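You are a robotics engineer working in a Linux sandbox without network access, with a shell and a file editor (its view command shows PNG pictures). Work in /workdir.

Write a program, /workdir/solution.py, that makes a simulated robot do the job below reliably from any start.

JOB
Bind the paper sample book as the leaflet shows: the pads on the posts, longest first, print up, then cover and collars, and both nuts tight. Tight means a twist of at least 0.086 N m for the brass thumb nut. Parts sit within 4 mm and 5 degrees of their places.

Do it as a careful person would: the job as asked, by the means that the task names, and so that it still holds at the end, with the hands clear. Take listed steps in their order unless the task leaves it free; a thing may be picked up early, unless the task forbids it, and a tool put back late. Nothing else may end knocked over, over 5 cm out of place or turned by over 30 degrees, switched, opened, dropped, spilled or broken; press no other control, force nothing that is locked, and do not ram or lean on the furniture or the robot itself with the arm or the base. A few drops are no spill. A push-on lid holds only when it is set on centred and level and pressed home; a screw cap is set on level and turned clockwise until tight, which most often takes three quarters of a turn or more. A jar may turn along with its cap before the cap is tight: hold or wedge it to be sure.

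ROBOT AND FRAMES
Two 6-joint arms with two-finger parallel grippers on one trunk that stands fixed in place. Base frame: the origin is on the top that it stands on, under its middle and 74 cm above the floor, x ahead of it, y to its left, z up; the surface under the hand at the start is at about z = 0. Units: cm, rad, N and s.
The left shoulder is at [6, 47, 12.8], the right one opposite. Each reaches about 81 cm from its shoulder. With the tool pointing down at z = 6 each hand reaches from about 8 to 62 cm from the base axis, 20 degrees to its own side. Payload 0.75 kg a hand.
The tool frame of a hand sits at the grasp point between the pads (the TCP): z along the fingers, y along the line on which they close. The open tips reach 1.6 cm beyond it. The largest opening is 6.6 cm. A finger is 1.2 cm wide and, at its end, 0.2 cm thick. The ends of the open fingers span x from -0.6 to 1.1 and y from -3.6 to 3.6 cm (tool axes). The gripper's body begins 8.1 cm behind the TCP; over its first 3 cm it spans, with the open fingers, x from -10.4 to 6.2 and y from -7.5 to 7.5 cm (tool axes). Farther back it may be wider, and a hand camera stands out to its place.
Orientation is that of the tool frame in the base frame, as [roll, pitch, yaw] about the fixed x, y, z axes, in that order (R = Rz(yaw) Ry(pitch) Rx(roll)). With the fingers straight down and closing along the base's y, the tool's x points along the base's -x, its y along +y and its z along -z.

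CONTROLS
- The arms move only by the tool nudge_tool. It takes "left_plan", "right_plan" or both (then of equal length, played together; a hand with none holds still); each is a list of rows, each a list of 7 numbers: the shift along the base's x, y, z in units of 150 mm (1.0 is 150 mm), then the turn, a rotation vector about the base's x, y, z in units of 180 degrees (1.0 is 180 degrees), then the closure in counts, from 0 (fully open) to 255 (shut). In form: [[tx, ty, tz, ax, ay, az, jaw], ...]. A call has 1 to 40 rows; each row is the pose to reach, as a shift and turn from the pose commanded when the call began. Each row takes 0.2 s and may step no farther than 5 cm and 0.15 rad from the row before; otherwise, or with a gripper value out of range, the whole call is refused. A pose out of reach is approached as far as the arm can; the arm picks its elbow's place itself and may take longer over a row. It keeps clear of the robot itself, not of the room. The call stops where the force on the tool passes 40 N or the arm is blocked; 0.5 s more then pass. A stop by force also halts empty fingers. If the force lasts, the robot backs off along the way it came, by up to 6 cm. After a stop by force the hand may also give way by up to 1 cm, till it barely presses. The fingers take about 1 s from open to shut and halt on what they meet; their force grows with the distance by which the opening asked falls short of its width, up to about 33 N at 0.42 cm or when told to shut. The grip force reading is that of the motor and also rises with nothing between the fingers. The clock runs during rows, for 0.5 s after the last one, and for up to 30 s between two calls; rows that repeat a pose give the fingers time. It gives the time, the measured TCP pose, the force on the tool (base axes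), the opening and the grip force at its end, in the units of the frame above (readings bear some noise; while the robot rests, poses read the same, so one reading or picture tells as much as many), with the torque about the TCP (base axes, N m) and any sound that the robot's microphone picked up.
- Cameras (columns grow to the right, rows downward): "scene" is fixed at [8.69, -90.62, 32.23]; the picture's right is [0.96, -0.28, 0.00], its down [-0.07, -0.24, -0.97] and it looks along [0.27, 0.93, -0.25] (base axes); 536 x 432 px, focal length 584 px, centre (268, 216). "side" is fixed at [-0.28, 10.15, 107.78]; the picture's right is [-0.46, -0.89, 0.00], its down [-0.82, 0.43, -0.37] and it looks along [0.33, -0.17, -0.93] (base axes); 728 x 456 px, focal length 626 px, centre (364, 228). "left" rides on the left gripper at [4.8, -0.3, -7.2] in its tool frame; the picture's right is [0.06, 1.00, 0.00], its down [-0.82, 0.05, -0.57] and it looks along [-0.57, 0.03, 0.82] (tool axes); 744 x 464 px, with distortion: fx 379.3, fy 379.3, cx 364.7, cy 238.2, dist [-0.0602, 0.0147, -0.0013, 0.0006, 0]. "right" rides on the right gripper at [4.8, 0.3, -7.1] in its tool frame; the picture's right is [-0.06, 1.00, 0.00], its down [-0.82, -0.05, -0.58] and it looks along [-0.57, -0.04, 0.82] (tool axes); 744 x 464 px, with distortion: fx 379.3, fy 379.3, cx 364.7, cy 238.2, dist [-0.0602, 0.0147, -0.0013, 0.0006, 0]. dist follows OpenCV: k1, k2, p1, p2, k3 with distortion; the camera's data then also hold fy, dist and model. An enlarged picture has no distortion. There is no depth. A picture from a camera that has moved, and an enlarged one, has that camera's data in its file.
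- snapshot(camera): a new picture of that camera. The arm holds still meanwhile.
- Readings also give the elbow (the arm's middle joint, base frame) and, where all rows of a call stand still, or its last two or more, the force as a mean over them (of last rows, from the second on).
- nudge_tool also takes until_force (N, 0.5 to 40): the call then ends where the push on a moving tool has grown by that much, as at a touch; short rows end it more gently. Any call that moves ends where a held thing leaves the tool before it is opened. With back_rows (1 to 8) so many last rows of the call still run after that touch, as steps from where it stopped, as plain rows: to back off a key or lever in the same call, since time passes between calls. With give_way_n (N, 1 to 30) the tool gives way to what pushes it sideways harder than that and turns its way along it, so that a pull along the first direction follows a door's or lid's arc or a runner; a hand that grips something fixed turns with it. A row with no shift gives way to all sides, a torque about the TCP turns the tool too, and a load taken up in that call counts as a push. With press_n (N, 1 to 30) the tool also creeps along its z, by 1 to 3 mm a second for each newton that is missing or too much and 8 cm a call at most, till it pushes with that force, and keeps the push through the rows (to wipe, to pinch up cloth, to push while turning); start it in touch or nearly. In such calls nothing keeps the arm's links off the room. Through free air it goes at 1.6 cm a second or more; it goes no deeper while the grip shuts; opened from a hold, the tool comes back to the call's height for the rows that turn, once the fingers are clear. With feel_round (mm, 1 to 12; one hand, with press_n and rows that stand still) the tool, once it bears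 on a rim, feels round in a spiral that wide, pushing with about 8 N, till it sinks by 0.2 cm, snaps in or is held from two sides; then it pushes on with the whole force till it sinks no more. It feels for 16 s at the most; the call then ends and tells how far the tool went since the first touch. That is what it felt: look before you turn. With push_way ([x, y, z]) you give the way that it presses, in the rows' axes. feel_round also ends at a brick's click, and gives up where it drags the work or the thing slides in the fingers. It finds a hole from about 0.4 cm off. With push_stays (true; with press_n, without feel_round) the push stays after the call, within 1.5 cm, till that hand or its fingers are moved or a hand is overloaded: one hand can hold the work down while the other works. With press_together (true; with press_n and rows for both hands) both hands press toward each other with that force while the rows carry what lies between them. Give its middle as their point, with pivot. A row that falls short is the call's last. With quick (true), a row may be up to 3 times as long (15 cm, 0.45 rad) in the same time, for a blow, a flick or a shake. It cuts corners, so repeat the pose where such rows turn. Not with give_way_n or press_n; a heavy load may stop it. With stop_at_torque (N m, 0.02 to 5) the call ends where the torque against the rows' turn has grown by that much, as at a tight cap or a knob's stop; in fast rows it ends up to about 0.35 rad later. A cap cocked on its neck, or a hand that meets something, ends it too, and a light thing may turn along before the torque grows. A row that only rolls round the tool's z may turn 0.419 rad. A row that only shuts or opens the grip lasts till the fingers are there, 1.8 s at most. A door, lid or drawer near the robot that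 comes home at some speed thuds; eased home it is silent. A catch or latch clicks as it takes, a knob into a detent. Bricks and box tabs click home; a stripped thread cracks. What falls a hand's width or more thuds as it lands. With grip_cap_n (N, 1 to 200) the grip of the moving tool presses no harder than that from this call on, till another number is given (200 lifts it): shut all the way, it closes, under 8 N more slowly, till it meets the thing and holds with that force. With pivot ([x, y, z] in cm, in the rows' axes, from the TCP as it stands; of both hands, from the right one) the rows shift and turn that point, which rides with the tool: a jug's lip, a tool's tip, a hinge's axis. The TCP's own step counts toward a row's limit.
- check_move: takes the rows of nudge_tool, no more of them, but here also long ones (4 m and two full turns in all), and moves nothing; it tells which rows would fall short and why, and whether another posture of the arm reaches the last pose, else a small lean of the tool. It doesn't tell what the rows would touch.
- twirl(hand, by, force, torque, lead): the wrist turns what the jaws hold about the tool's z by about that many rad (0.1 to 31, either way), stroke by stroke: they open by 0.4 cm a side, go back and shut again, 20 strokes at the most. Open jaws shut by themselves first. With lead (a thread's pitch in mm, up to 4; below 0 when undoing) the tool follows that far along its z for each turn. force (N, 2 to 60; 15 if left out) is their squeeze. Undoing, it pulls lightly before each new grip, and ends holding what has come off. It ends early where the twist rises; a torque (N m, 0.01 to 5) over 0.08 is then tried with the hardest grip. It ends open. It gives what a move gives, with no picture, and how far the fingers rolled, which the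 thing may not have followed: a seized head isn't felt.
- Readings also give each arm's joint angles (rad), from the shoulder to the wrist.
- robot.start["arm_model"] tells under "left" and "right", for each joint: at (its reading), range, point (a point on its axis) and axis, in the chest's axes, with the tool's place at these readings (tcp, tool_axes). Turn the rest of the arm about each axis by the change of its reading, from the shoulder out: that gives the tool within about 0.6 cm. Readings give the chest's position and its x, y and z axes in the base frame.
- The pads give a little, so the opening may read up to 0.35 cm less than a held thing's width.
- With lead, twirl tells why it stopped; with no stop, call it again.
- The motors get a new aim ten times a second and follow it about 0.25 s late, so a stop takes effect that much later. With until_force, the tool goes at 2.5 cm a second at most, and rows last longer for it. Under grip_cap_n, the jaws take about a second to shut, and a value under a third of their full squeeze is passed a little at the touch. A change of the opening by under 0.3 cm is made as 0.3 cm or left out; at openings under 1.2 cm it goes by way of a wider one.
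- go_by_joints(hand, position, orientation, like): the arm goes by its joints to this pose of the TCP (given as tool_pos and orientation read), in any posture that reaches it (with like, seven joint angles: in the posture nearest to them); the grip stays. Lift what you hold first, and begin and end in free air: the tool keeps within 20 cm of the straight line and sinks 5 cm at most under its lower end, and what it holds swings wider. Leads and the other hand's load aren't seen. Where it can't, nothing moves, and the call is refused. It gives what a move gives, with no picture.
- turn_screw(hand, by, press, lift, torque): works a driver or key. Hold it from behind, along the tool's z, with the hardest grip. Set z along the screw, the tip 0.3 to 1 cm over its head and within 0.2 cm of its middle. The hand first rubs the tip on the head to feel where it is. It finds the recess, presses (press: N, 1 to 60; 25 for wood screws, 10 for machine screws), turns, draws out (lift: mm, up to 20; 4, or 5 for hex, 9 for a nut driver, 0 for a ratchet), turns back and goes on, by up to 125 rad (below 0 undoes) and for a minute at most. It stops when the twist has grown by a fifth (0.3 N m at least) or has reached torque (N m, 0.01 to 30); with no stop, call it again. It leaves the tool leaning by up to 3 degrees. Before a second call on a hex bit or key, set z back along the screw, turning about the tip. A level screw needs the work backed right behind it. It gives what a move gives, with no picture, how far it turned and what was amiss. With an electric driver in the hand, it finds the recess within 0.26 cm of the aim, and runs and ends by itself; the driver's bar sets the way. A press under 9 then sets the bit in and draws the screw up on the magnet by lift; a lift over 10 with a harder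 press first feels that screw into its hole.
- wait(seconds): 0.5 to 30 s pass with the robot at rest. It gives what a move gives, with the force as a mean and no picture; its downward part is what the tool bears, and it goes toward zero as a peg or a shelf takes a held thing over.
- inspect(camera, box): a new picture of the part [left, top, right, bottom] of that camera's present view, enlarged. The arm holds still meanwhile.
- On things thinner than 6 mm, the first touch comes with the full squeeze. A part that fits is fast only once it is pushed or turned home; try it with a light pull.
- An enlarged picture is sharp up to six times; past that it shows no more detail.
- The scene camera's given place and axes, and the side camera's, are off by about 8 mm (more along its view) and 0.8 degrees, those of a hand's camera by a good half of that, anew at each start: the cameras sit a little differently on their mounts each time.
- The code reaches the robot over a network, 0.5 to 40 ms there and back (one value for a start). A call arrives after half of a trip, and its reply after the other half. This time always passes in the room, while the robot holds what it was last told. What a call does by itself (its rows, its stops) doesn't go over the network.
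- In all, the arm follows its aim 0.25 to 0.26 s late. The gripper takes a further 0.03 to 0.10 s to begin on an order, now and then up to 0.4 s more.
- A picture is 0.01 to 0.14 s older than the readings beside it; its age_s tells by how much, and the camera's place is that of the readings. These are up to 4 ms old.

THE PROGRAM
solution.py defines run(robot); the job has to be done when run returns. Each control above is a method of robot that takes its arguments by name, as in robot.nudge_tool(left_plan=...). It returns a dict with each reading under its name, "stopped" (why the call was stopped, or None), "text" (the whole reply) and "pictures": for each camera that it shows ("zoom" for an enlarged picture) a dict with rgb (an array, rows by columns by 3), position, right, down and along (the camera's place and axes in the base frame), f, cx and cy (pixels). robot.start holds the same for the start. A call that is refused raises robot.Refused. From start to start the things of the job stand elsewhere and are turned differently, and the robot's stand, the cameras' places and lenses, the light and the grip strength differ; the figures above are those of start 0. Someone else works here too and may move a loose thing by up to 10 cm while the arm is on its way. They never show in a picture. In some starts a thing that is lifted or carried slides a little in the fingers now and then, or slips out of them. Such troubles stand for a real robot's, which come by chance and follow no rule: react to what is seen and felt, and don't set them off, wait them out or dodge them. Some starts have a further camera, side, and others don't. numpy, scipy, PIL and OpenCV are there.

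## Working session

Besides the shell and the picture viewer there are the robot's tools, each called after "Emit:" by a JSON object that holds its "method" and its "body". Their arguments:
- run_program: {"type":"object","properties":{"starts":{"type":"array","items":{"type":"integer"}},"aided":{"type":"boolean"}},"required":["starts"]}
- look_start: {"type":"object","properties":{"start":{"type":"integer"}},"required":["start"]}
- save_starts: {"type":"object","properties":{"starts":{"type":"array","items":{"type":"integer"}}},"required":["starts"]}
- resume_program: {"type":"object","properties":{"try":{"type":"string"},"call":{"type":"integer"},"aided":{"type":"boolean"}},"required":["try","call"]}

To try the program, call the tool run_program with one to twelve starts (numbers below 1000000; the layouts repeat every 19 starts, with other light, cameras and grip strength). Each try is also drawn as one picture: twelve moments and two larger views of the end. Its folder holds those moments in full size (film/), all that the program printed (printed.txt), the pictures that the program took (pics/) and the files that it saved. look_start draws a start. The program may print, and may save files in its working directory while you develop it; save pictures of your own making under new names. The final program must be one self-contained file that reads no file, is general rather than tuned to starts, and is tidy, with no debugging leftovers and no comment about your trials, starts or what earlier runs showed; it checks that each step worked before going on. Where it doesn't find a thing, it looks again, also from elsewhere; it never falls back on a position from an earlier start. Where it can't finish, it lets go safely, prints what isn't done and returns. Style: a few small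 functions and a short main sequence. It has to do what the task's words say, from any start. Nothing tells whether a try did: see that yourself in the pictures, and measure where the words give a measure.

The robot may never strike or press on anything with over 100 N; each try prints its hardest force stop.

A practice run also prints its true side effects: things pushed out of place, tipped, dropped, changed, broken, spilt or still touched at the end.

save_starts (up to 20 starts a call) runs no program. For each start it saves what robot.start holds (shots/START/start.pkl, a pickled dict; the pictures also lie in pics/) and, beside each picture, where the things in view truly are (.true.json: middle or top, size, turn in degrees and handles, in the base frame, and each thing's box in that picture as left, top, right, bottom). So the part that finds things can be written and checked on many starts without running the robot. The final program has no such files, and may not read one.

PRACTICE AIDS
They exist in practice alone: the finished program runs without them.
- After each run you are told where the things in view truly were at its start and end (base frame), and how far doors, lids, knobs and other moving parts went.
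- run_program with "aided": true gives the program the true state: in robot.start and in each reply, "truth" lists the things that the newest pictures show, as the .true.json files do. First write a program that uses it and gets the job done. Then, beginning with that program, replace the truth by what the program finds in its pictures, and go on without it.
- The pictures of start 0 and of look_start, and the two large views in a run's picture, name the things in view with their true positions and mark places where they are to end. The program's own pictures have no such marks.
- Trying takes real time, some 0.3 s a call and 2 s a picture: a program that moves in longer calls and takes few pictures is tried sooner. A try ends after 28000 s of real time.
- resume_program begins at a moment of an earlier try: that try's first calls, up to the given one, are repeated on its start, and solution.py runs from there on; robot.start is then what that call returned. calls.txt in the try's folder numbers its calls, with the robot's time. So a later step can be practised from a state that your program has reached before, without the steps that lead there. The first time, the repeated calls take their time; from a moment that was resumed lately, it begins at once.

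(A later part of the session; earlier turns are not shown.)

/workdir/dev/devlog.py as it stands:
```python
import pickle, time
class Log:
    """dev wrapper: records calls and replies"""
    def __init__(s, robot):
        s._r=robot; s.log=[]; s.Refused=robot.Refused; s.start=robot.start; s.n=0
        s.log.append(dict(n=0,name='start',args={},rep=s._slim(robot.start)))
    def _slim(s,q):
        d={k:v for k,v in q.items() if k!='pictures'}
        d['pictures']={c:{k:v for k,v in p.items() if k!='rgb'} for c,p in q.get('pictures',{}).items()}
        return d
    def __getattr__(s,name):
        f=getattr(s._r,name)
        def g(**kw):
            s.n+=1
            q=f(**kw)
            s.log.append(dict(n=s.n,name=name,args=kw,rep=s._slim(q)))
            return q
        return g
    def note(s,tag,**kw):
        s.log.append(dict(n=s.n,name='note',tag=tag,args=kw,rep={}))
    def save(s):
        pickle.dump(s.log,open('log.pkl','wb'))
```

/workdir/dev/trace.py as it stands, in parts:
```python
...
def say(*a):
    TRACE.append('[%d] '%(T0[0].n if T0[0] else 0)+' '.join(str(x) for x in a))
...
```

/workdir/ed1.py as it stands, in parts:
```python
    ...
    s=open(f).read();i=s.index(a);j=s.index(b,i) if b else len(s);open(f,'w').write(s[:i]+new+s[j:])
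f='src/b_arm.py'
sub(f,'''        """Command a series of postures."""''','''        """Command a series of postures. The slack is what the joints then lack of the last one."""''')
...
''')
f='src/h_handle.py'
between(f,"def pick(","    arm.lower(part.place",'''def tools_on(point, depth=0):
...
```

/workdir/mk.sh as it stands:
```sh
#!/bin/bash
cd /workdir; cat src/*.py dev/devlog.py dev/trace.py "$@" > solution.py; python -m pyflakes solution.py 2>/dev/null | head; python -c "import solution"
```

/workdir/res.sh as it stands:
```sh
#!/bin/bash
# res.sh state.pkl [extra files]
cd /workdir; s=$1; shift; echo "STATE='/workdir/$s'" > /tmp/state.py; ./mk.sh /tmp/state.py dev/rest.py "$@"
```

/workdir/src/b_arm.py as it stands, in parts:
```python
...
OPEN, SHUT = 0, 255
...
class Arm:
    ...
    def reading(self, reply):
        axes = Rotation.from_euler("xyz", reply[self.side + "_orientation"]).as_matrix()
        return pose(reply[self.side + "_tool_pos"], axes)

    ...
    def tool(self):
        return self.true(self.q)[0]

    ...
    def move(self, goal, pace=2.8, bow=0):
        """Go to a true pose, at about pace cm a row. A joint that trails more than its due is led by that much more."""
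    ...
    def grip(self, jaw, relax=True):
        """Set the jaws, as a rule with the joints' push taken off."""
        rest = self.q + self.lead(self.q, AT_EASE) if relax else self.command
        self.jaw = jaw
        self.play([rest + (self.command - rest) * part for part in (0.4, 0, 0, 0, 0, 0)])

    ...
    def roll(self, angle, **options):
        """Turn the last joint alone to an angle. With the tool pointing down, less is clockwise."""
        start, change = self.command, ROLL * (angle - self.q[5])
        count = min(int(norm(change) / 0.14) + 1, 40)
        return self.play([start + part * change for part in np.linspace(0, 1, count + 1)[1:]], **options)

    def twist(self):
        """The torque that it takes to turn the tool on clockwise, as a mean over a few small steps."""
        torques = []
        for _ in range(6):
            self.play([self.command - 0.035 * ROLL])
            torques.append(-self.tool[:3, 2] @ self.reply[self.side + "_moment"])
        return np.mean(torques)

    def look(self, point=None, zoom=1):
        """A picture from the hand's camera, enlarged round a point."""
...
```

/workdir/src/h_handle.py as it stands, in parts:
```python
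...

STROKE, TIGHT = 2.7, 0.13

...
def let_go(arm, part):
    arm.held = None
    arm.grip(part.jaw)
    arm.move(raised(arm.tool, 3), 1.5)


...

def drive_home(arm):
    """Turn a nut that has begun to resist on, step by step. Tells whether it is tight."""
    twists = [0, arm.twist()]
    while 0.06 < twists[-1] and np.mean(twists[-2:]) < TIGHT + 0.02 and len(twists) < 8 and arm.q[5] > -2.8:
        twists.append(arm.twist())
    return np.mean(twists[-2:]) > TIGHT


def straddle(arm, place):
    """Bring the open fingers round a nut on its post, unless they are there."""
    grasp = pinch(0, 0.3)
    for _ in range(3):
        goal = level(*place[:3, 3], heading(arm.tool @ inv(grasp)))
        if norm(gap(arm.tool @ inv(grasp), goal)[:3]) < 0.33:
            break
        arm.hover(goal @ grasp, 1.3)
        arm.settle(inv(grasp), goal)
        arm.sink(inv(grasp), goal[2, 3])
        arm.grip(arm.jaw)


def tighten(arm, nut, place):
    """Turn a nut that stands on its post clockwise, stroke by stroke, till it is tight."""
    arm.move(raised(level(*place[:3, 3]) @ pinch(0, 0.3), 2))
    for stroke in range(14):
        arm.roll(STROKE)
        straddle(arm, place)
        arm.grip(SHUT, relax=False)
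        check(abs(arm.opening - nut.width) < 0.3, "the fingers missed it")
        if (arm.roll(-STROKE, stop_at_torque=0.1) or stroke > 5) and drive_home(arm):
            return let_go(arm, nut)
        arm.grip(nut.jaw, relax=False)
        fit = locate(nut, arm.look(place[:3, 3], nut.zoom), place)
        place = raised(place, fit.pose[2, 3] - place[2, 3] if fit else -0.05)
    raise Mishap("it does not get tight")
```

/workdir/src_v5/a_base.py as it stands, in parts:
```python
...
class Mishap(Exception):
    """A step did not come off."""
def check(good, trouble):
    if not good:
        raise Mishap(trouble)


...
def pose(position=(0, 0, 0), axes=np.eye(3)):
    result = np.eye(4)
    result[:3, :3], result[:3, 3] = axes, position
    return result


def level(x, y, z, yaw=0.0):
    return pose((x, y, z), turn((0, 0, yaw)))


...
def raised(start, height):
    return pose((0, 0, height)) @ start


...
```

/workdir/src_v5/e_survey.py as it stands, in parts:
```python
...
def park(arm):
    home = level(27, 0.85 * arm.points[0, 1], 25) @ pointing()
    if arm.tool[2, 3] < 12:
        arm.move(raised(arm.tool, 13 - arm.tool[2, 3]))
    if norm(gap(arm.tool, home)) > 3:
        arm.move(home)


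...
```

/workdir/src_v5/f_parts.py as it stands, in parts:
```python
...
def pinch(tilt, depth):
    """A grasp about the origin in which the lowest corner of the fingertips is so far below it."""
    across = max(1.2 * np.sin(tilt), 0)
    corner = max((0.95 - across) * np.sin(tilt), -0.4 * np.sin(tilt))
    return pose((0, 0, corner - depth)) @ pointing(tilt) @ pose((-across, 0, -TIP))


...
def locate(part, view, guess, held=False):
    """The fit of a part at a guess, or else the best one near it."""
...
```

```bash
cd /workdir && cut -c1-120 runs/030_start95/trace.txt | sed 's/  */ /g' | grep -v "held ok\|posts" | head -150
```

```text
[2] STATE 2
[5] examine0 ok 1.00 [-0.5 -1.3 -0.5] [ 0. -0. 0.] at [ 41.45 -45.13 0.55]
[5] PLAN nut right from [ 41.5 -45.1 0.6] 0.0 tilt 0.0 to [40.8 -1.8 8.1] 0.0 True
[8] fit ok 0.97 [-0.5 0.1 1.5] [0. 0. 0.] at [ 41.4 -45.12 0.71]
[10] fit ok 1.00 [ 0.1 -0.2 0.5] [ 0. -0. 0.] at [ 41.41 -45.13 0.76]
[12] press [-0.7 -0.2 -0.6] [0. 0.1 0.1] [-0.2, -0.3, 8.3]
[13] grip 255 1.43 [ 41.37 -45.19 1.69]
[20] hover [ 0.4 0. 15.2] [ 4.2 -3.5 0.2]
[22] sink -0.22 [40.59 -1.89 10.04] [1.2, 1.2, 2.1]
[24] settle [ 0.3 0.1 -7. ] [ 2.5 -2.4 0.1]
[24] sink 0.11 [40.72 -1.82 9.56] [3.2, 4.6, 8.1]
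[26] roll -2.69 [40.7 -1.83 9.48] [-7.1, -11.4, -3.2] [0.1, -0.08, 0.0] 
[30] fit ok 0.97 [-0.2 0.2 1.5] [ 0. -0. -0.] at [40.75 -1.79 8.64]
[32] roll 2.7 [40.84 -1.87 11.61] [-2.9, -3.2, 0.1] [0.03, 0.02, 0.02] 
[33] hover [-0.8 -0.2 8.1] [ 2.7 -2.1 0.2]
[34] settle [ 0.1 -0.2 5.9] [ 2.3 -2.3 -0.1]
[35] sink 0.12 [40.7 -1.82 10.06] [-2.4, -3.0, 1.2]
[37] grip 255 1.43 [40.75 -1.8 10.09]
[38] roll -2.69 [40.74 -1.77 9.97] [7.7, 8.9, 9.1] [-0.12, 0.17, 0.0] 
[40] fit ok 0.83 [-0. 0.3 -1.4] [-0. -0. 0.] at [40.76 -1.77 8.49]
[41] roll 2.69 [40.69 -1.76 9.98] [-5.9, -8.0, -2.5] [0.14, -0.14, 0.03] 
[42] grip 255 1.38 [40.75 -1.77 10.13]
[43] roll -2.69 [40.72 -1.81 10.04] [3.5, 4.9, 8.6] [-0.19, 0.08, 0.0] 
[45] fit ok 0.90 [ 0.2 0.4 -0.5] [-0. -0. -0.] at [40.79 -1.77 8.45]
[46] roll 2.69 [40.79 -1.76 10.28] [2.6, 3.2, 2.4] [-0.16, 0.09, -0.01] 
[47] hover [ 0.3 0.5 12.7] [ 3.1 -2.5 0.2]
[49] settle [-0.1 0.2 18.5] [ 3.1 -2.1 -0.1]
[51] sink -0.12 [40.75 -1.91 9.63] [2.3, 1.9, 2.2]
[53] grip 255 1.43 [40.75 -1.83 9.77]
[54] roll -2.69 [40.67 -1.79 9.7 ] [-1.3, -1.4, 1.3] [0.0, -0.02, 0.06] 
[56] fit ok 0.85 [-0.3 0.4 -0.5] [-0. -0. -0.] at [40.74 -1.76 8.4 ]
[57] roll 2.69 [40.79 -1.84 9.57] [3.2, 4.2, 0.8] [-0.02, 0.08, -0.02] 
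[58] grip 255 1.43 [40.75 -1.86 9.59]
[59] roll -2.7 [40.67 -1.85 9.59] [-2.7, -3.3, -0.4] [-0.08, 0.06, 0.01] 
[61] fit ok 0.83 [-0.2 0.4 -0.9] [-0. -0. 0.] at [40.75 -1.76 8.31]
[62] roll 2.69 [40.67 -1.86 9.3 ] [5.0, 7.0, 1.2] [-0.14, 0.07, -0.02] 
[63] grip 255 1.43 [40.71 -1.85 9.23]
[64] roll -2.69 [40.69 -1.87 9.24] [-3.7, -3.8, -4.8] [0.15, -0.17, 0.03] 
[66] fit ok 0.70 [-0.6 0.3 -0.9] [-0. -0. 0.] at [40.71 -1.78 8.22]
[67] roll 2.69 [40.7 -1.89 9.31] [-2.5, -2.7, -0.4] [-0.04, 0.02, 0.0] 
[68] grip 255 1.43 [40.7 -1.88 9.32]
[69] roll -2.69 [40.71 -1.89 9.44] [-7.7, -10.5, 0.2] [0.07, -0.21, 0.02] 
[71] fit ok 0.75 [-0.1 0.8 -0.5] [-0. -0. -0.] at [40.76 -1.72 8.17]
[72] roll 2.68 [40.79 -1.89 9.65] [-2.9, -2.9, -1.0] [0.03, 0.01, 0.02] 
[73] grip 255 1.43 [40.76 -1.84 9.65]
[75] roll -1.4 [40.63 -1.73 9.68] [-9.4, -11.1, -0.5] [0.12, -0.15, 0.04] STOP
[81] twist 0.108 q5 -1.60
[87] twist 0.145 q5 -1.81
[93] twist 0.132 q5 -2.02
[99] twist 0.072 q5 -2.24
[105] twist 0.089 q5 -2.45
[111] twist 0.076 q5 -2.66
[117] twist 0.082 q5 -2.87
[119] fit ok 0.82 [-0.4 1.4 -0.3] [-0. -0. -0.] at [40.73 -1.66 8.14]
[120] roll 2.69 [40.77 -1.74 9.65] [-6.1, -6.7, -1.0] [0.11, -0.11, 0.0] 
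[121] grip 255 1.41 [40.74 -1.73 9.69]
[123] roll 2.64 [40.78 -1.72 9.6 ] [1.3, 0.9, 1.7] [-0.21, 0.0, 0.0] STOP
[129] twist 0.126 q5 2.44
[135] twist 0.065 q5 2.23
[141] twist 0.099 q5 2.03
[147] twist 0.075 q5 1.81
[153] twist 0.081 q5 1.61
[159] twist 0.194 q5 1.40
[165] twist 0.208 q5 1.19
[167] STATE 167
[171] examine0 ok 0.90 [-0.9 0.5 -2.5] [-0. 0. 0.] at [50.66 -6.45 0.35]
[171] PLAN nut right from [50.7 -6.5 0.3] 15.0 tilt 12.0 to [11. 7. 0.6] 45.0 False
[174] fit ok 1.00 [ 0.9 -0.3 2.9] [-0. -0. -0.] at [50.74 -6.48 0.63]
[176] fit ok 0.93 [-0.6 0.1 0.4] [-0. -0. -0.] at [50.68 -6.47 0.67]
[178] press [-1.3 1.2 -0.5] [0.1 0.3 0.1] [-1.9, -0.2, 11.5]
[179] grip 255 1.38 [50.5 -6.52 1.9 ]
[189] press [ 0.2 -0.9 -1.3] [-0.6 0. -0.1] [-1.2, 1.1, 9.1]
[195] examine0 ok 1.00 [-0.1 -1. -2.1] [-0. 0. -0.] at [11.24 6.65 0.39]
[195] PLAN nut left from [11.2 6.7 0.4] -45.0 tilt 0.0 to [40.8 1.8 8.1] 0.0 True
[198] fit ok 1.00 [-0.7 0.3 1.5] [ 0. -0. -0.] at [11.17 6.68 0.54]
[200] fit ok 0.93 [ 0.4 -0.1 1.2] [-0. 0. -0.] at [11.21 6.67 0.66]
[202] press [-0.7 -0.4 -0.6] [ 0. -0.1 -0.3] [0.0, -0.9, 9.5]
[203] grip 255 1.38 [11.13 6.63 1.6 ]
[210] hover [-0.4 0.4 17.2] [-4. -3. -0.]
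[211] sink 0.05 [40.63 1.92 10.29] [-5.3, 7.2, -1.8]
[216] settle [ 0.2 -0.2 -3.4] [-2.6 -2.5 0.1]
[217] sink 0.14 [40.89 1.87 9.57] [-8.7, 12.5, 1.9]
[219] roll -2.69 [40.92 1.86 9.32] [1.3, -2.7, 8.4] [0.1, 0.1, 0.02] 
[224] fit ok 0.93 [-0.5 -0.2 1.3] [ 0. -0. -0.] at [40.94 1.83 8.58]
[226] roll 2.69 [41.04 1.92 10.89] [-4.6, 6.9, -2.7] [-0.18, -0.06, -0.03] 
[227] hover [ 0.2 0.8 11.4] [-3.3 -2.5 0. ]
[237] settle [-1.1 1.1 14.9] [-3.1 -2.8 0.1]
[240] sink -0.52 [40.79 2.09 9.36] [-4.7, 6.4, -0.6]
[242] hover [ 1.4 -0.9 14.1] [-3.9 -2.8 0. ]
[244] settle [-0.1 0.3 17.6] [-3.5 -2.3 0.1]
[246] sink 0.14 [40.93 2.01 10.01] [1.3, -0.1, 2.3]
[248] grip 255 1.39 [40.87 1.93 9.96]
[249] roll -2.7 [40.82 1.89 9.91] [5.3, -8.4, 8.9] [0.09, 0.22, 0.03] 
[251] fit ok 0.88 [-2.5 0.5 -0.5] [ 0. 0. -0.] at [40.75 1.89 8.53]
[252] roll 2.69 [40.85 1.89 9.68] [-1.8, 1.8, -1.1] [-0.15, -0.06, -0.03] 
[253] grip 255 1.41 [40.85 1.9 10.01]
[254] roll -2.69 [40.86 1.89 9.9 ] [1.1, -2.4, 1.2] [-0.01, 0.05, 0.02] 
[256] fit ok 0.95 [-2.2 0.4 -0.8] [ 0. 0. -0.] at [40.78 1.89 8.45]
[257] roll 2.7 [40.9 1.86 9.88] [4.8, -6.3, 2.4] [0.14, 0.11, -0.02] 
[258] grip 255 1.43 [40.88 1.89 9.85]
[259] roll -2.69 [40.83 1.94 9.81] [-9.0, 10.7, -1.1] [-0.12, -0.17, 0.06] 
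[261] fit ok 0.88 [-2.5 0.5 -1. ] [0. 0. 0.] at [40.75 1.9 8.35]
[262] roll 2.7 [40.86 1.96 9.42] [5.6, -7.1, 2.0] [0.09, 0.09, -0.02] 
[263] grip 255 1.41 [40.85 1.95 9.37]
[264] roll -2.69 [40.84 1.92 9.36] [-3.9, 5.4, -5.7] [-0.13, -0.15, 0.05] 
[266] fit ok 0.87 [-2.3 0.5 -0.6] [ 0. 0. -0.] at [40.77 1.9 8.29]
[267] roll 2.69 [40.83 1.89 9.76] [-6.4, 8.3, -1.9] [-0.17, -0.07, -0.02] 
[268] grip 255 1.41 [40.86 1.86 9.72]
[269] roll -2.7 [40.87 1.91 9.7 ] [-7.8, 9.4, -6.7] [-0.16, -0.12, 0.0] 
[271] fit ok 0.95 [-2.7 0.5 -0.7] [0. 0. 0.] at [40.73 1.9 8.22]
[272] roll 2.69 [40.9 1.91 9.68] [-0.8, 3.2, -0.6] [-0.14, -0.11, 0.02] 
[273] grip 255 1.43 [40.9 1.93 9.68]
[274] roll -2.69 [40.86 1.87 9.59] [-0.8, 0.4, -0.3] [0.0, -0.16, 0.04] 
[276] fit ok 0.88 [-2.3 0.3 -0.9] [-0. 0. -0.] at [40.76 1.88 8.13]
[277] roll 2.69 [40.91 1.83 9.81] [-1.8, 1.9, -1.4] [-0.15, -0.08, -0.02] 
[278] hover [-0.4 -0.9 10.9] [-3.1 -2.5 -0. ]
[281] settle [ 0.3 0.2 16.1] [-3. -3. 0.]
[284] sink -0.20 [40.94 1.94 9.23] [-6.6, 8.7, -1.4]
[286] grip 255 1.43 [40.9 1.85 9.17]
[288] roll 0.43 [40.85 1.86 9.32] [-7.5, 9.2, -0.4] [-0.07, -0.09, 0.0] STOP
[294] twist 0.116 q5 0.23
[300] twist 0.059 q5 0.01
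[302] fit ok 0.90 [-1.1 -0.5 -0.1] [-0. -0. -0.] at [40.89 1.8 8.12]
[303] roll 2.7 [40.79 1.83 9.32] [-0.6, -0.1, 0.3] [0.12, 0.04, -0.02] 
[304] grip 255 1.43 [40.81 1.85 9.32]
[306] roll 2.04 [40.8 1.75 9.37] [-6.3, 9.4, -0.4] [-0.01, -0.05, 0.0] STOP
[312] twist 0.135 q5 1.84
[318] twist 0.069 q5 1.62
[324] twist 0.112 q5 1.42
[330] twist 0.201 q5 1.21
[333] PRINT left 0
```

```bash
cd /workdir && for f in runs/0[12][0-9]_start40/trace.txt; do if grep -q "^\[[0-9]*\] 23 " $f; then echo $f; cat $f | cut -c1-80 | head -26; fi; done; for r in runs/025_* runs/027_start78; do echo -n "$(basename $r): "; grep "twist\|STOP\|STATE" $r/trace.txt | awk '/twist/{printf "%s ",$3} /STOP/{printf "S(%s) ",$3} /STATE/{printf "|"}' | sed 's/||*/| /g'; echo; done; grep -il "crack" runs/*/calls.txt runs/*/printed.txt | head
```

```text
runs/021_start40/trace.txt
[0] start [40.62 11.69  9.46] 0.0323 [3.0, -3.6, 0.7] [0.2, 0.07, -0.08] 1.4 ['s
[1] wait [40.61 11.69  9.44] 0.0383 [2.5, -3.1, -0.4] [0.15, 0.1, -0.05] 1.4 []
[2] wait [40.61 11.69  9.43] 0.0384 [2.2, -2.3, -0.7] [0.15, 0.07, -0.06] 1.4 []
[3] wait [40.6  11.69  9.42] 0.0385 [1.8, -2.1, -1.2] [0.17, 0.1, 0.04] 1.4 []
[4] 0 [40.6  11.7   9.37] 0.0331 [4.6, -5.3, -0.5] [0.18, 0.15, 0.12] 1.4 []
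[5] 1 [40.59 11.7   9.36] 0.0135 [1.7, -1.5, -0.6] [0.09, -0.02, 0.12] 1.4 []
[6] 2 [40.59 11.7   9.36] -0.0039 [2.4, -2.8, 1.8] [0.18, 0.06, 0.12] 1.4 []
[7] 3 [40.59 11.7   9.36] -0.0245 [2.0, -3.5, 2.0] [0.19, 0.09, 0.16] 1.4 []
[8] 4 [40.59 11.7   9.36] -0.0427 [2.0, -3.5, 1.8] [0.2, -0.01, 0.14] 1.4 []
[9] 5 [40.59 11.7   9.35] -0.0604 [5.6, -6.3, 6.6] [0.24, 0.08, 0.17] 1.4 []
[10] 6 [40.57 11.71  9.37] -0.0799 [-4.0, 3.3, -4.4] [-0.18, -0.17, 0.15] 1.4 []
[11] 7 [40.56 11.72  9.37] -0.1066 [1.5, -3.7, -0.7] [0.18, 0.07, 0.15] 1.4 []
[12] 8 [40.56 11.72  9.36] -0.1222 [2.6, -4.0, 1.0] [0.18, 0.07, 0.15] 1.4 []
[13] 9 [40.56 11.72  9.36] -0.14 [2.6, -2.4, 1.7] [0.2, 0.06, 0.17] 1.4 []
[14] 10 [40.56 11.72  9.36] -0.1597 [2.8, -2.8, 1.0] [0.19, 0.03, 0.14] 1.4 []
[15] 11 [40.57 11.72  9.37] -0.1861 [3.0, -2.2, 0.9] [0.21, -0.04, 0.14] 1.4 []
[16] 12 [40.57 11.72  9.37] -0.2047 [-2.6, 0.4, -1.4] [0.08, -0.15, 0.14] 1.4 []
[17] 13 [40.56 11.72  9.37] -0.2248 [-2.7, 1.8, -2.4] [0.07, -0.2, 0.14] 1.4 []
[18] 14 [40.57 11.71  9.37] -0.2454 [-2.9, 0.9, -1.0] [0.1, -0.12, 0.16] 1.4 []
[19] 15 [40.58 11.71  9.37] -0.2652 [-3.5, 3.0, -3.9] [-0.03, -0.25, 0.17] 1.4 [
[20] 16 [40.58 11.71  9.37] -0.2857 [-2.1, 1.4, -2.0] [0.07, -0.11, 0.19] 1.4 []
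[21] 17 [40.58 11.71  9.37] -0.3014 [-1.7, 1.6, -1.6] [0.09, -0.15, 0.13] 1.4 []
[22] 18 [40.58 11.7   9.37] -0.3249 [-1.3, 0.8, -0.7] [0.12, -0.12, 0.16] 1.4 []
[23] 19 [40.58 11.7   9.37] -0.3436 [-2.9, 0.8, -1.5] [0.07, -0.14, 0.15] 1.4 []
[24] 20 [40.55 11.71  9.42] -0.4443 [-0.4, 0.8, -2.1] [0.13, 0.03, 0.19] 1.4 []
[25] 21 [40.55 11.7   9.42] -0.5472 [-5.4, 3.1, -4.2] [0.05, -0.13, 0.15] 1.4 []
runs/022_start40/trace.txt
[4] 0 2.55 [0.01 0.   0.03 0.02] 0.013
[8] 1 2.4 [0.01 0.01 0.01 0.02] 0.013
[12] 2 2.26 [0.08 0.04 0.02 0.03] 0.045
[16] 3 2.12 [ 0.08  0.02 -0.01  0.03] 0.031
[20] 4 1.98 [0.02 0.04 0.03 0.06] 0.039
[24] 5 1.84 [0.08 0.04 0.06 0.05] 0.059
[28] 6 1.7 [0.02 0.03 0.01 0.09] 0.038
[32] 7 1.55 [0.04 0.05 0.09 0.06] 0.06
[36] 8 1.41 [0.07 0.05 0.05 0.05] 0.054
[40] 9 1.27 [0.08 0.05 0.08 0.07] 0.069
[44] 10 1.13 [0.06 0.06 0.04 0.07] 0.058
[48] 11 0.98 [0.04 0.06 0.08 0.09] 0.068
[52] 12 0.84 [0.1  0.1  0.09 0.08] 0.093
[56] 13 0.7 [0.09 0.12 0.1  0.09] 0.101
[60] 14 0.56 [0.1  0.09 0.13 0.1 ] 0.106
[64] 15 0.42 [0.1  0.13 0.13 0.13] 0.123
[68] 16 0.29 [0.14 0.13 0.11 0.16] 0.135
[72] 17 0.14 [0.17 0.14 0.14 0.11] 0.142
[76] 18 0.0 [0.14 0.13 0.16 0.13] 0.14
[80] 19 -0.15 [0.17 0.15 0.17 0.14] 0.158
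[84] 20 -0.28 [0.15 0.17 0.17 0.19] 0.171
[88] 21 -0.43 [0.17 0.18 0.2  0.19] 0.185
[92] 22 -0.58 [0.14 0.16 0.17 0.13] 0.15
[96] 23 -0.72 [0.15 0.17 0.17 0.16] 0.161
[99]   fit ok 0.85 [-0.   0.4  0. ] [-0.  0.  0.] at [40.6  11.74  8.2 ]
025_start59: | S(0.19) 0.112 0.149 0.143 0.172 | 
025_start66: | S(0.23) 0.126 0.14 0.145 0.162 | S(-0.2) 0.145 0.16 
025_start67: | S(-1.32) 0.136 0.134 0.158 0.17 | S(-1.79) 0.124 0.137 0.18 
025_start68: | 
025_start69: | S(0.16) 0.127 0.152 0.164 | S(-0.02) 0.119 0.107 0.138 0.164 
025_start70: | S(0.54) 0.112 0.127 0.135 0.104 0.083 0.074 0.046 S(2.21) 0.135 0.153 0.068 0.122 0.15 0.098 0.09 S(2.6) 0.125 0.087 0.085 0.103 0.219 | S(-0.53) 0.112 0.079 0.106 0.106 0.071 0.101 0.059 S(2.37) 0.147 0.119 0.111 0.054 S(2.26) 0.126 0.103 0.075 0.075 0.116 0.237 
025_start71: | S(-1.43) 0.159 0.154 | 
025_start72: | 
025_start73: | S(0.44) 0.14 0.148 0.135 0.122 0.092 0.127 0.177 | S(-0.79) 0.165 0.145 
025_start74: | S(-1.23) 0.116 0.115 0.127 0.103 0.139 0.155 0.183 | S(-1.65) 0.113 0.148 0.154 
025_start75: | S(-1.19) 0.132 0.158 0.147 | S(-2.09) 0.134 0.143 0.165 
025_start76: | S(-1.78) 0.181 0.174 | 
027_start78: | S(-0.01) 0.141 0.146 0.155 | S(-0.08) 0.125 0.09 0.097 0.143 0.153 0.164 
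```

```bash
cd /workdir && cat > ed2.py <<'E'
from dev.sub import sub
def between(f,a,b,new):
    s=open(f).read();i=s.index(a);j=s.index(b,i) if b else len(s);open(f,'w').write(s[:i]+new+s[j:])
f='src/h_handle.py'
between(f,'def drive_home(','def straddle(','')
between(f,'def tighten(',None,'''def tighten(arm, nut, place):
    """Turn a nut that stands on its post clockwise, stroke by stroke, till it has resisted three grips."""
    arm.move(raised(level(*place[:3, 3]) @ pinch(0, 0.3), 2))
    resisted = 0
    for _ in range(18):
        arm.roll(STROKE)
        straddle(arm, place)
        arm.grip(SHUT, relax=False)
        check(abs(arm.opening - nut.width) < 0.3, "the fingers missed it")
        resisted += arm.roll(-STROKE, stop_at_torque=0.09) and arm.twist() > TIGHT
        if resisted == 3:
            return let_go(arm, nut)
        arm.grip(nut.jaw, relax=False)
        fit = locate(nut, arm.look(place[:3, 3], nut.zoom), place)
        place = raised(place, fit.pose[2, 3] - place[2, 3] if fit else -0.05)
    raise Mishap("it does not get tight")
''')
sub(f,"STROKE, TIGHT = 2.7, 0.13","STROKE, TIGHT = 2.7, 0.105      # half a stroke of the wrist; the twist read at a tight nut, in N m")
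sub('src/b_arm.py',"-self.tool[:3, 2] @ self.reply","-self.reading(self.reply)[:3, 2] @ self.reply")
E
python ed2.py; cat > dev/recheck.py <<'E'

_tighten=tighten;DONE=[]
def tighten(arm,nut,place):
    _tighten(arm,nut,place);DONE.append((arm,nut,raised(place,8.1-place[2,3])))
    if len(DONE)==2:
        say('RECHECK');park(arm);a,n,p=DONE[0];a.move(raised(level(*p[:3,3])@pinch(0,.3),6));_tighten(a,n,p)
E
./res.sh runs/029_start95/state_0370.pkl dev/recheck.py
```

```text
(no output)
```

Emit:
{"method": "resume_program", "body": {"try": "029_start95", "call": 370}}

```text
start 95: the program ran to its end; ended at 1317 s after 350 calls; force stops 0; side effects: none; picture: runs/031_start95/film.png
truly, at the start (base frame, cm): black sample pad middle [32.1, -36.9, 1.7], turned -86.0 degrees; purple sample pad middle [35.9, 43.2, 1.7], turned -106.0 degrees; blue sample pad middle [31.2, 26.6, 1.7], turned -106.0 degrees; teal sample pad middle [30.9, -19.7, 1.7], turned -86.0 degrees; green sample pad middle [33.5, 34.9, 1.7], turned -106.0 degrees; yellow sample pad middle [30.3, -11.2, 1.7], turned -86.0 degrees; orange sample pad middle [31.5, -28.3, 1.7], turned -86.0 degrees; red sample pad middle [28.8, 18.3, 1.7], turned -106.0 degrees; pink sample pad middle [46.6, 23.1, 1.7], turned -90.0 degrees; leather cover middle [46.6, 14.5, 1.7], turned -90.0 degrees; steel collar middle [46.6, -6.0, 0.3], turned -32.0 degrees; steel collar middle [15.8, -6.3, 0.3], turned -169.0 degrees; brass thumb nut middle [50.4, -6.5, 0.6], turned -52.0 degrees; brass thumb nut middle [41.1, -45.1, 0.6], turned -133.0 degrees; back board middle [31.3, 0.0, 4.4], turned -90.0 degrees; ribbed rest middle [46.6, 18.8, 0.7], turned -90.0 degrees
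truly, at the end (base frame, cm): black sample pad middle [31.7, -0.1, 1.3], turned -89.0 degrees; purple sample pad middle [32.4, 0.0, 1.9], turned -90.0 degrees; blue sample pad middle [33.2, 0.2, 2.5], turned -91.0 degrees; teal sample pad middle [33.9, 0.0, 3.1], turned -91.0 degrees; green sample pad middle [34.7, 0.0, 3.7], turned -91.0 degrees; yellow sample pad middle [35.4, 0.0, 4.3], turned -91.0 degrees; orange sample pad middle [36.2, 0.0, 4.9], turned -90.0 degrees; red sample pad middle [37.0, 0.1, 5.5], turned -92.0 degrees; pink sample pad middle [37.7, 0.1, 6.1], turned -91.0 degrees; leather cover middle [38.5, 0.1, 6.6], turned -91.0 degrees; steel collar middle [40.5, 1.9, 7.2], turned -105.0 degrees; steel collar middle [40.5, -1.7, 7.2], turned 166.0 degrees; brass thumb nut middle [40.5, 1.9, 8.1], turned -39.0 degrees; brass thumb nut middle [40.5, -1.7, 8.1], turned -179.0 degrees; ribbed rest middle [32.3, 30.7, 0.7], turned -106.0 degrees; ribbed rest middle [31.2, -24.1, 0.7], turned -86.0 degrees
[350] left 0
```

```bash
cd /workdir && cut -c1-120 runs/031_start95/trace.txt | sed 's/  */ /g' | grep "STOP\|twist\|RECH\|sink\|PRINT\|PLAN\|grip" | cut -c1-70
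```

```text
[5] PLAN nut right from [ 41.4 -45.1 0.5] -15.0 tilt 0.0 to [40.8 -1.8
[13] grip 255 1.39 [ 41.42 -45.12 1.73]
[22] sink -0.01 [40.48 -1.75 10.26] [-0.2, -0.5, 1.5]
[24] sink 0.07 [40.78 -1.88 9.53] [-0.8, -0.2, 6.4]
[38] sink -0.19 [40.75 -1.86 9.74] [-7.8, -11.0, -2.0]
[40] grip 255 1.39 [40.73 -1.8 10.04]
[45] grip 255 1.39 [40.78 -1.81 9.82]
[50] grip 255 1.39 [40.74 -1.84 9.66]
[55] grip 255 1.39 [40.75 -1.78 9.44]
[60] grip 255 1.41 [40.77 -1.8 9.78]
[72] sink -0.20 [40.68 -1.94 9.32] [-1.5, -3.2, -0.3]
[77] sink -0.32 [40.69 -1.85 9.2 ] [2.6, 2.0, 2.3]
[79] grip 255 1.43 [40.71 -1.84 9.49]
[84] grip 255 1.43 [40.7 -1.84 9.29]
[86] roll -1.12 [40.63 -1.78 9.24] [1.5, 2.5, 3.2] [-0.27, 0.09, 0.03]
[92] twist 0.109 q5 -1.32
[104] sink -0.17 [40.59 -1.97 9.35] [-7.4, -10.6, -2.3]
[106] grip 255 1.39 [40.63 -1.82 9.55]
[108] roll 2.6 [40.65 -1.8 9.53] [3.1, 4.3, 4.1] [-0.29, 0.03, 0.04] S
[114] twist 0.129 q5 2.40
[118] grip 255 1.39 [40.68 -1.75 9.78]
[120] roll 2.51 [40.72 -1.74 9.73] [2.0, 2.8, 3.1] [-0.29, 0.08, 0.01]
[126] twist 0.131 q5 2.31
[132] PLAN nut right from [50.6 -6.4 0.4] 15.0 tilt 12.0 to [11. 7. 0.
[140] grip 255 1.38 [50.49 -6.5 1.8 ]
[153] PLAN nut left from [11.3 6.7 0.4] -45.0 tilt 0.0 to [40.8 1.8 8.
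[161] grip 255 1.38 [11.26 6.64 1.62]
[169] sink -0.05 [40.79 1.84 10.4 ] [-4.2, 6.6, -0.7]
[172] sink 0.07 [41.05 1.84 9.71] [-0.9, 1.5, 7.6]
[186] sink 0.02 [40.88 1.76 9.89] [-5.0, 6.6, -0.8]
[188] grip 255 1.39 [40.85 1.77 9.71]
[193] grip 255 1.39 [40.84 1.71 9.76]
[198] grip 255 1.39 [40.85 1.7 9.68]
[203] grip 255 1.41 [40.84 1.79 9.58]
[217] sink 0.13 [40.98 1.96 9.66] [1.2, -1.0, 2.2]
[219] grip 255 1.41 [40.92 1.96 9.47]
[224] grip 255 1.41 [40.94 1.84 9.71]
[229] grip 255 1.43 [40.89 1.87 9.42]
[231] roll 0.91 [40.83 1.95 9.52] [-6.9, 9.5, 0.4] [-0.05, -0.12, 0.02
[237] twist 0.131 q5 0.70
[241] grip 255 1.43 [40.86 1.97 9.55]
[243] roll 2.39 [40.88 1.91 9.47] [-8.9, 10.8, -0.3] [-0.13, -0.19, -0
[249] twist 0.141 q5 2.19
[253] grip 255 1.43 [40.87 1.87 9.48]
[255] roll 2.23 [40.83 1.87 9.54] [-4.7, 6.5, -0.3] [0.04, 0.02, -0.01
[261] twist 0.134 q5 2.02
[263] RECHECK
[275] sink -0.43 [40.73 -1.99 8.97] [1.2, 1.0, 1.5]
[277] grip 255 1.45 [40.68 -1.83 9.07]
[279] roll 2.41 [40.59 -1.81 9.02] [4.7, 6.5, 4.3] [-0.36, 0.09, 0.0] 
[285] twist 0.168 q5 2.22
[292] sink -0.37 [40.69 -2.03 8.98] [-3.4, -3.9, -0.2]
[299] sink 0.14 [40.57 -1.96 9.49] [2.5, 2.6, 2.7]
[301] grip 255 1.45 [40.5 -1.89 9.22]
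[303] roll 2.32 [40.39 -1.87 9.24] [3.3, 4.5, 3.4] [-0.31, 0.05, -0.01
[309] twist 0.14 q5 2.12
[319] sink -0.09 [40.65 -1.96 9.27] [1.1, 1.3, 3.8]
[327] sink -0.15 [40.63 -1.97 9.2 ] [-8.2, -11.2, -2.3]
[336] sink 0.13 [40.61 -1.98 9.49] [-8.2, -10.3, -2.1]
[338] grip 255 1.43 [40.51 -1.91 9.17]
[340] roll 2.61 [40.48 -1.9 9.2 ] [3.3, 4.3, 4.1] [-0.35, 0.03, -0.01]
[346] twist 0.14 q5 2.41
[350] PRINT left 0
```

```bash
cd /workdir && ./mk.sh
```

```text
(no output)
```

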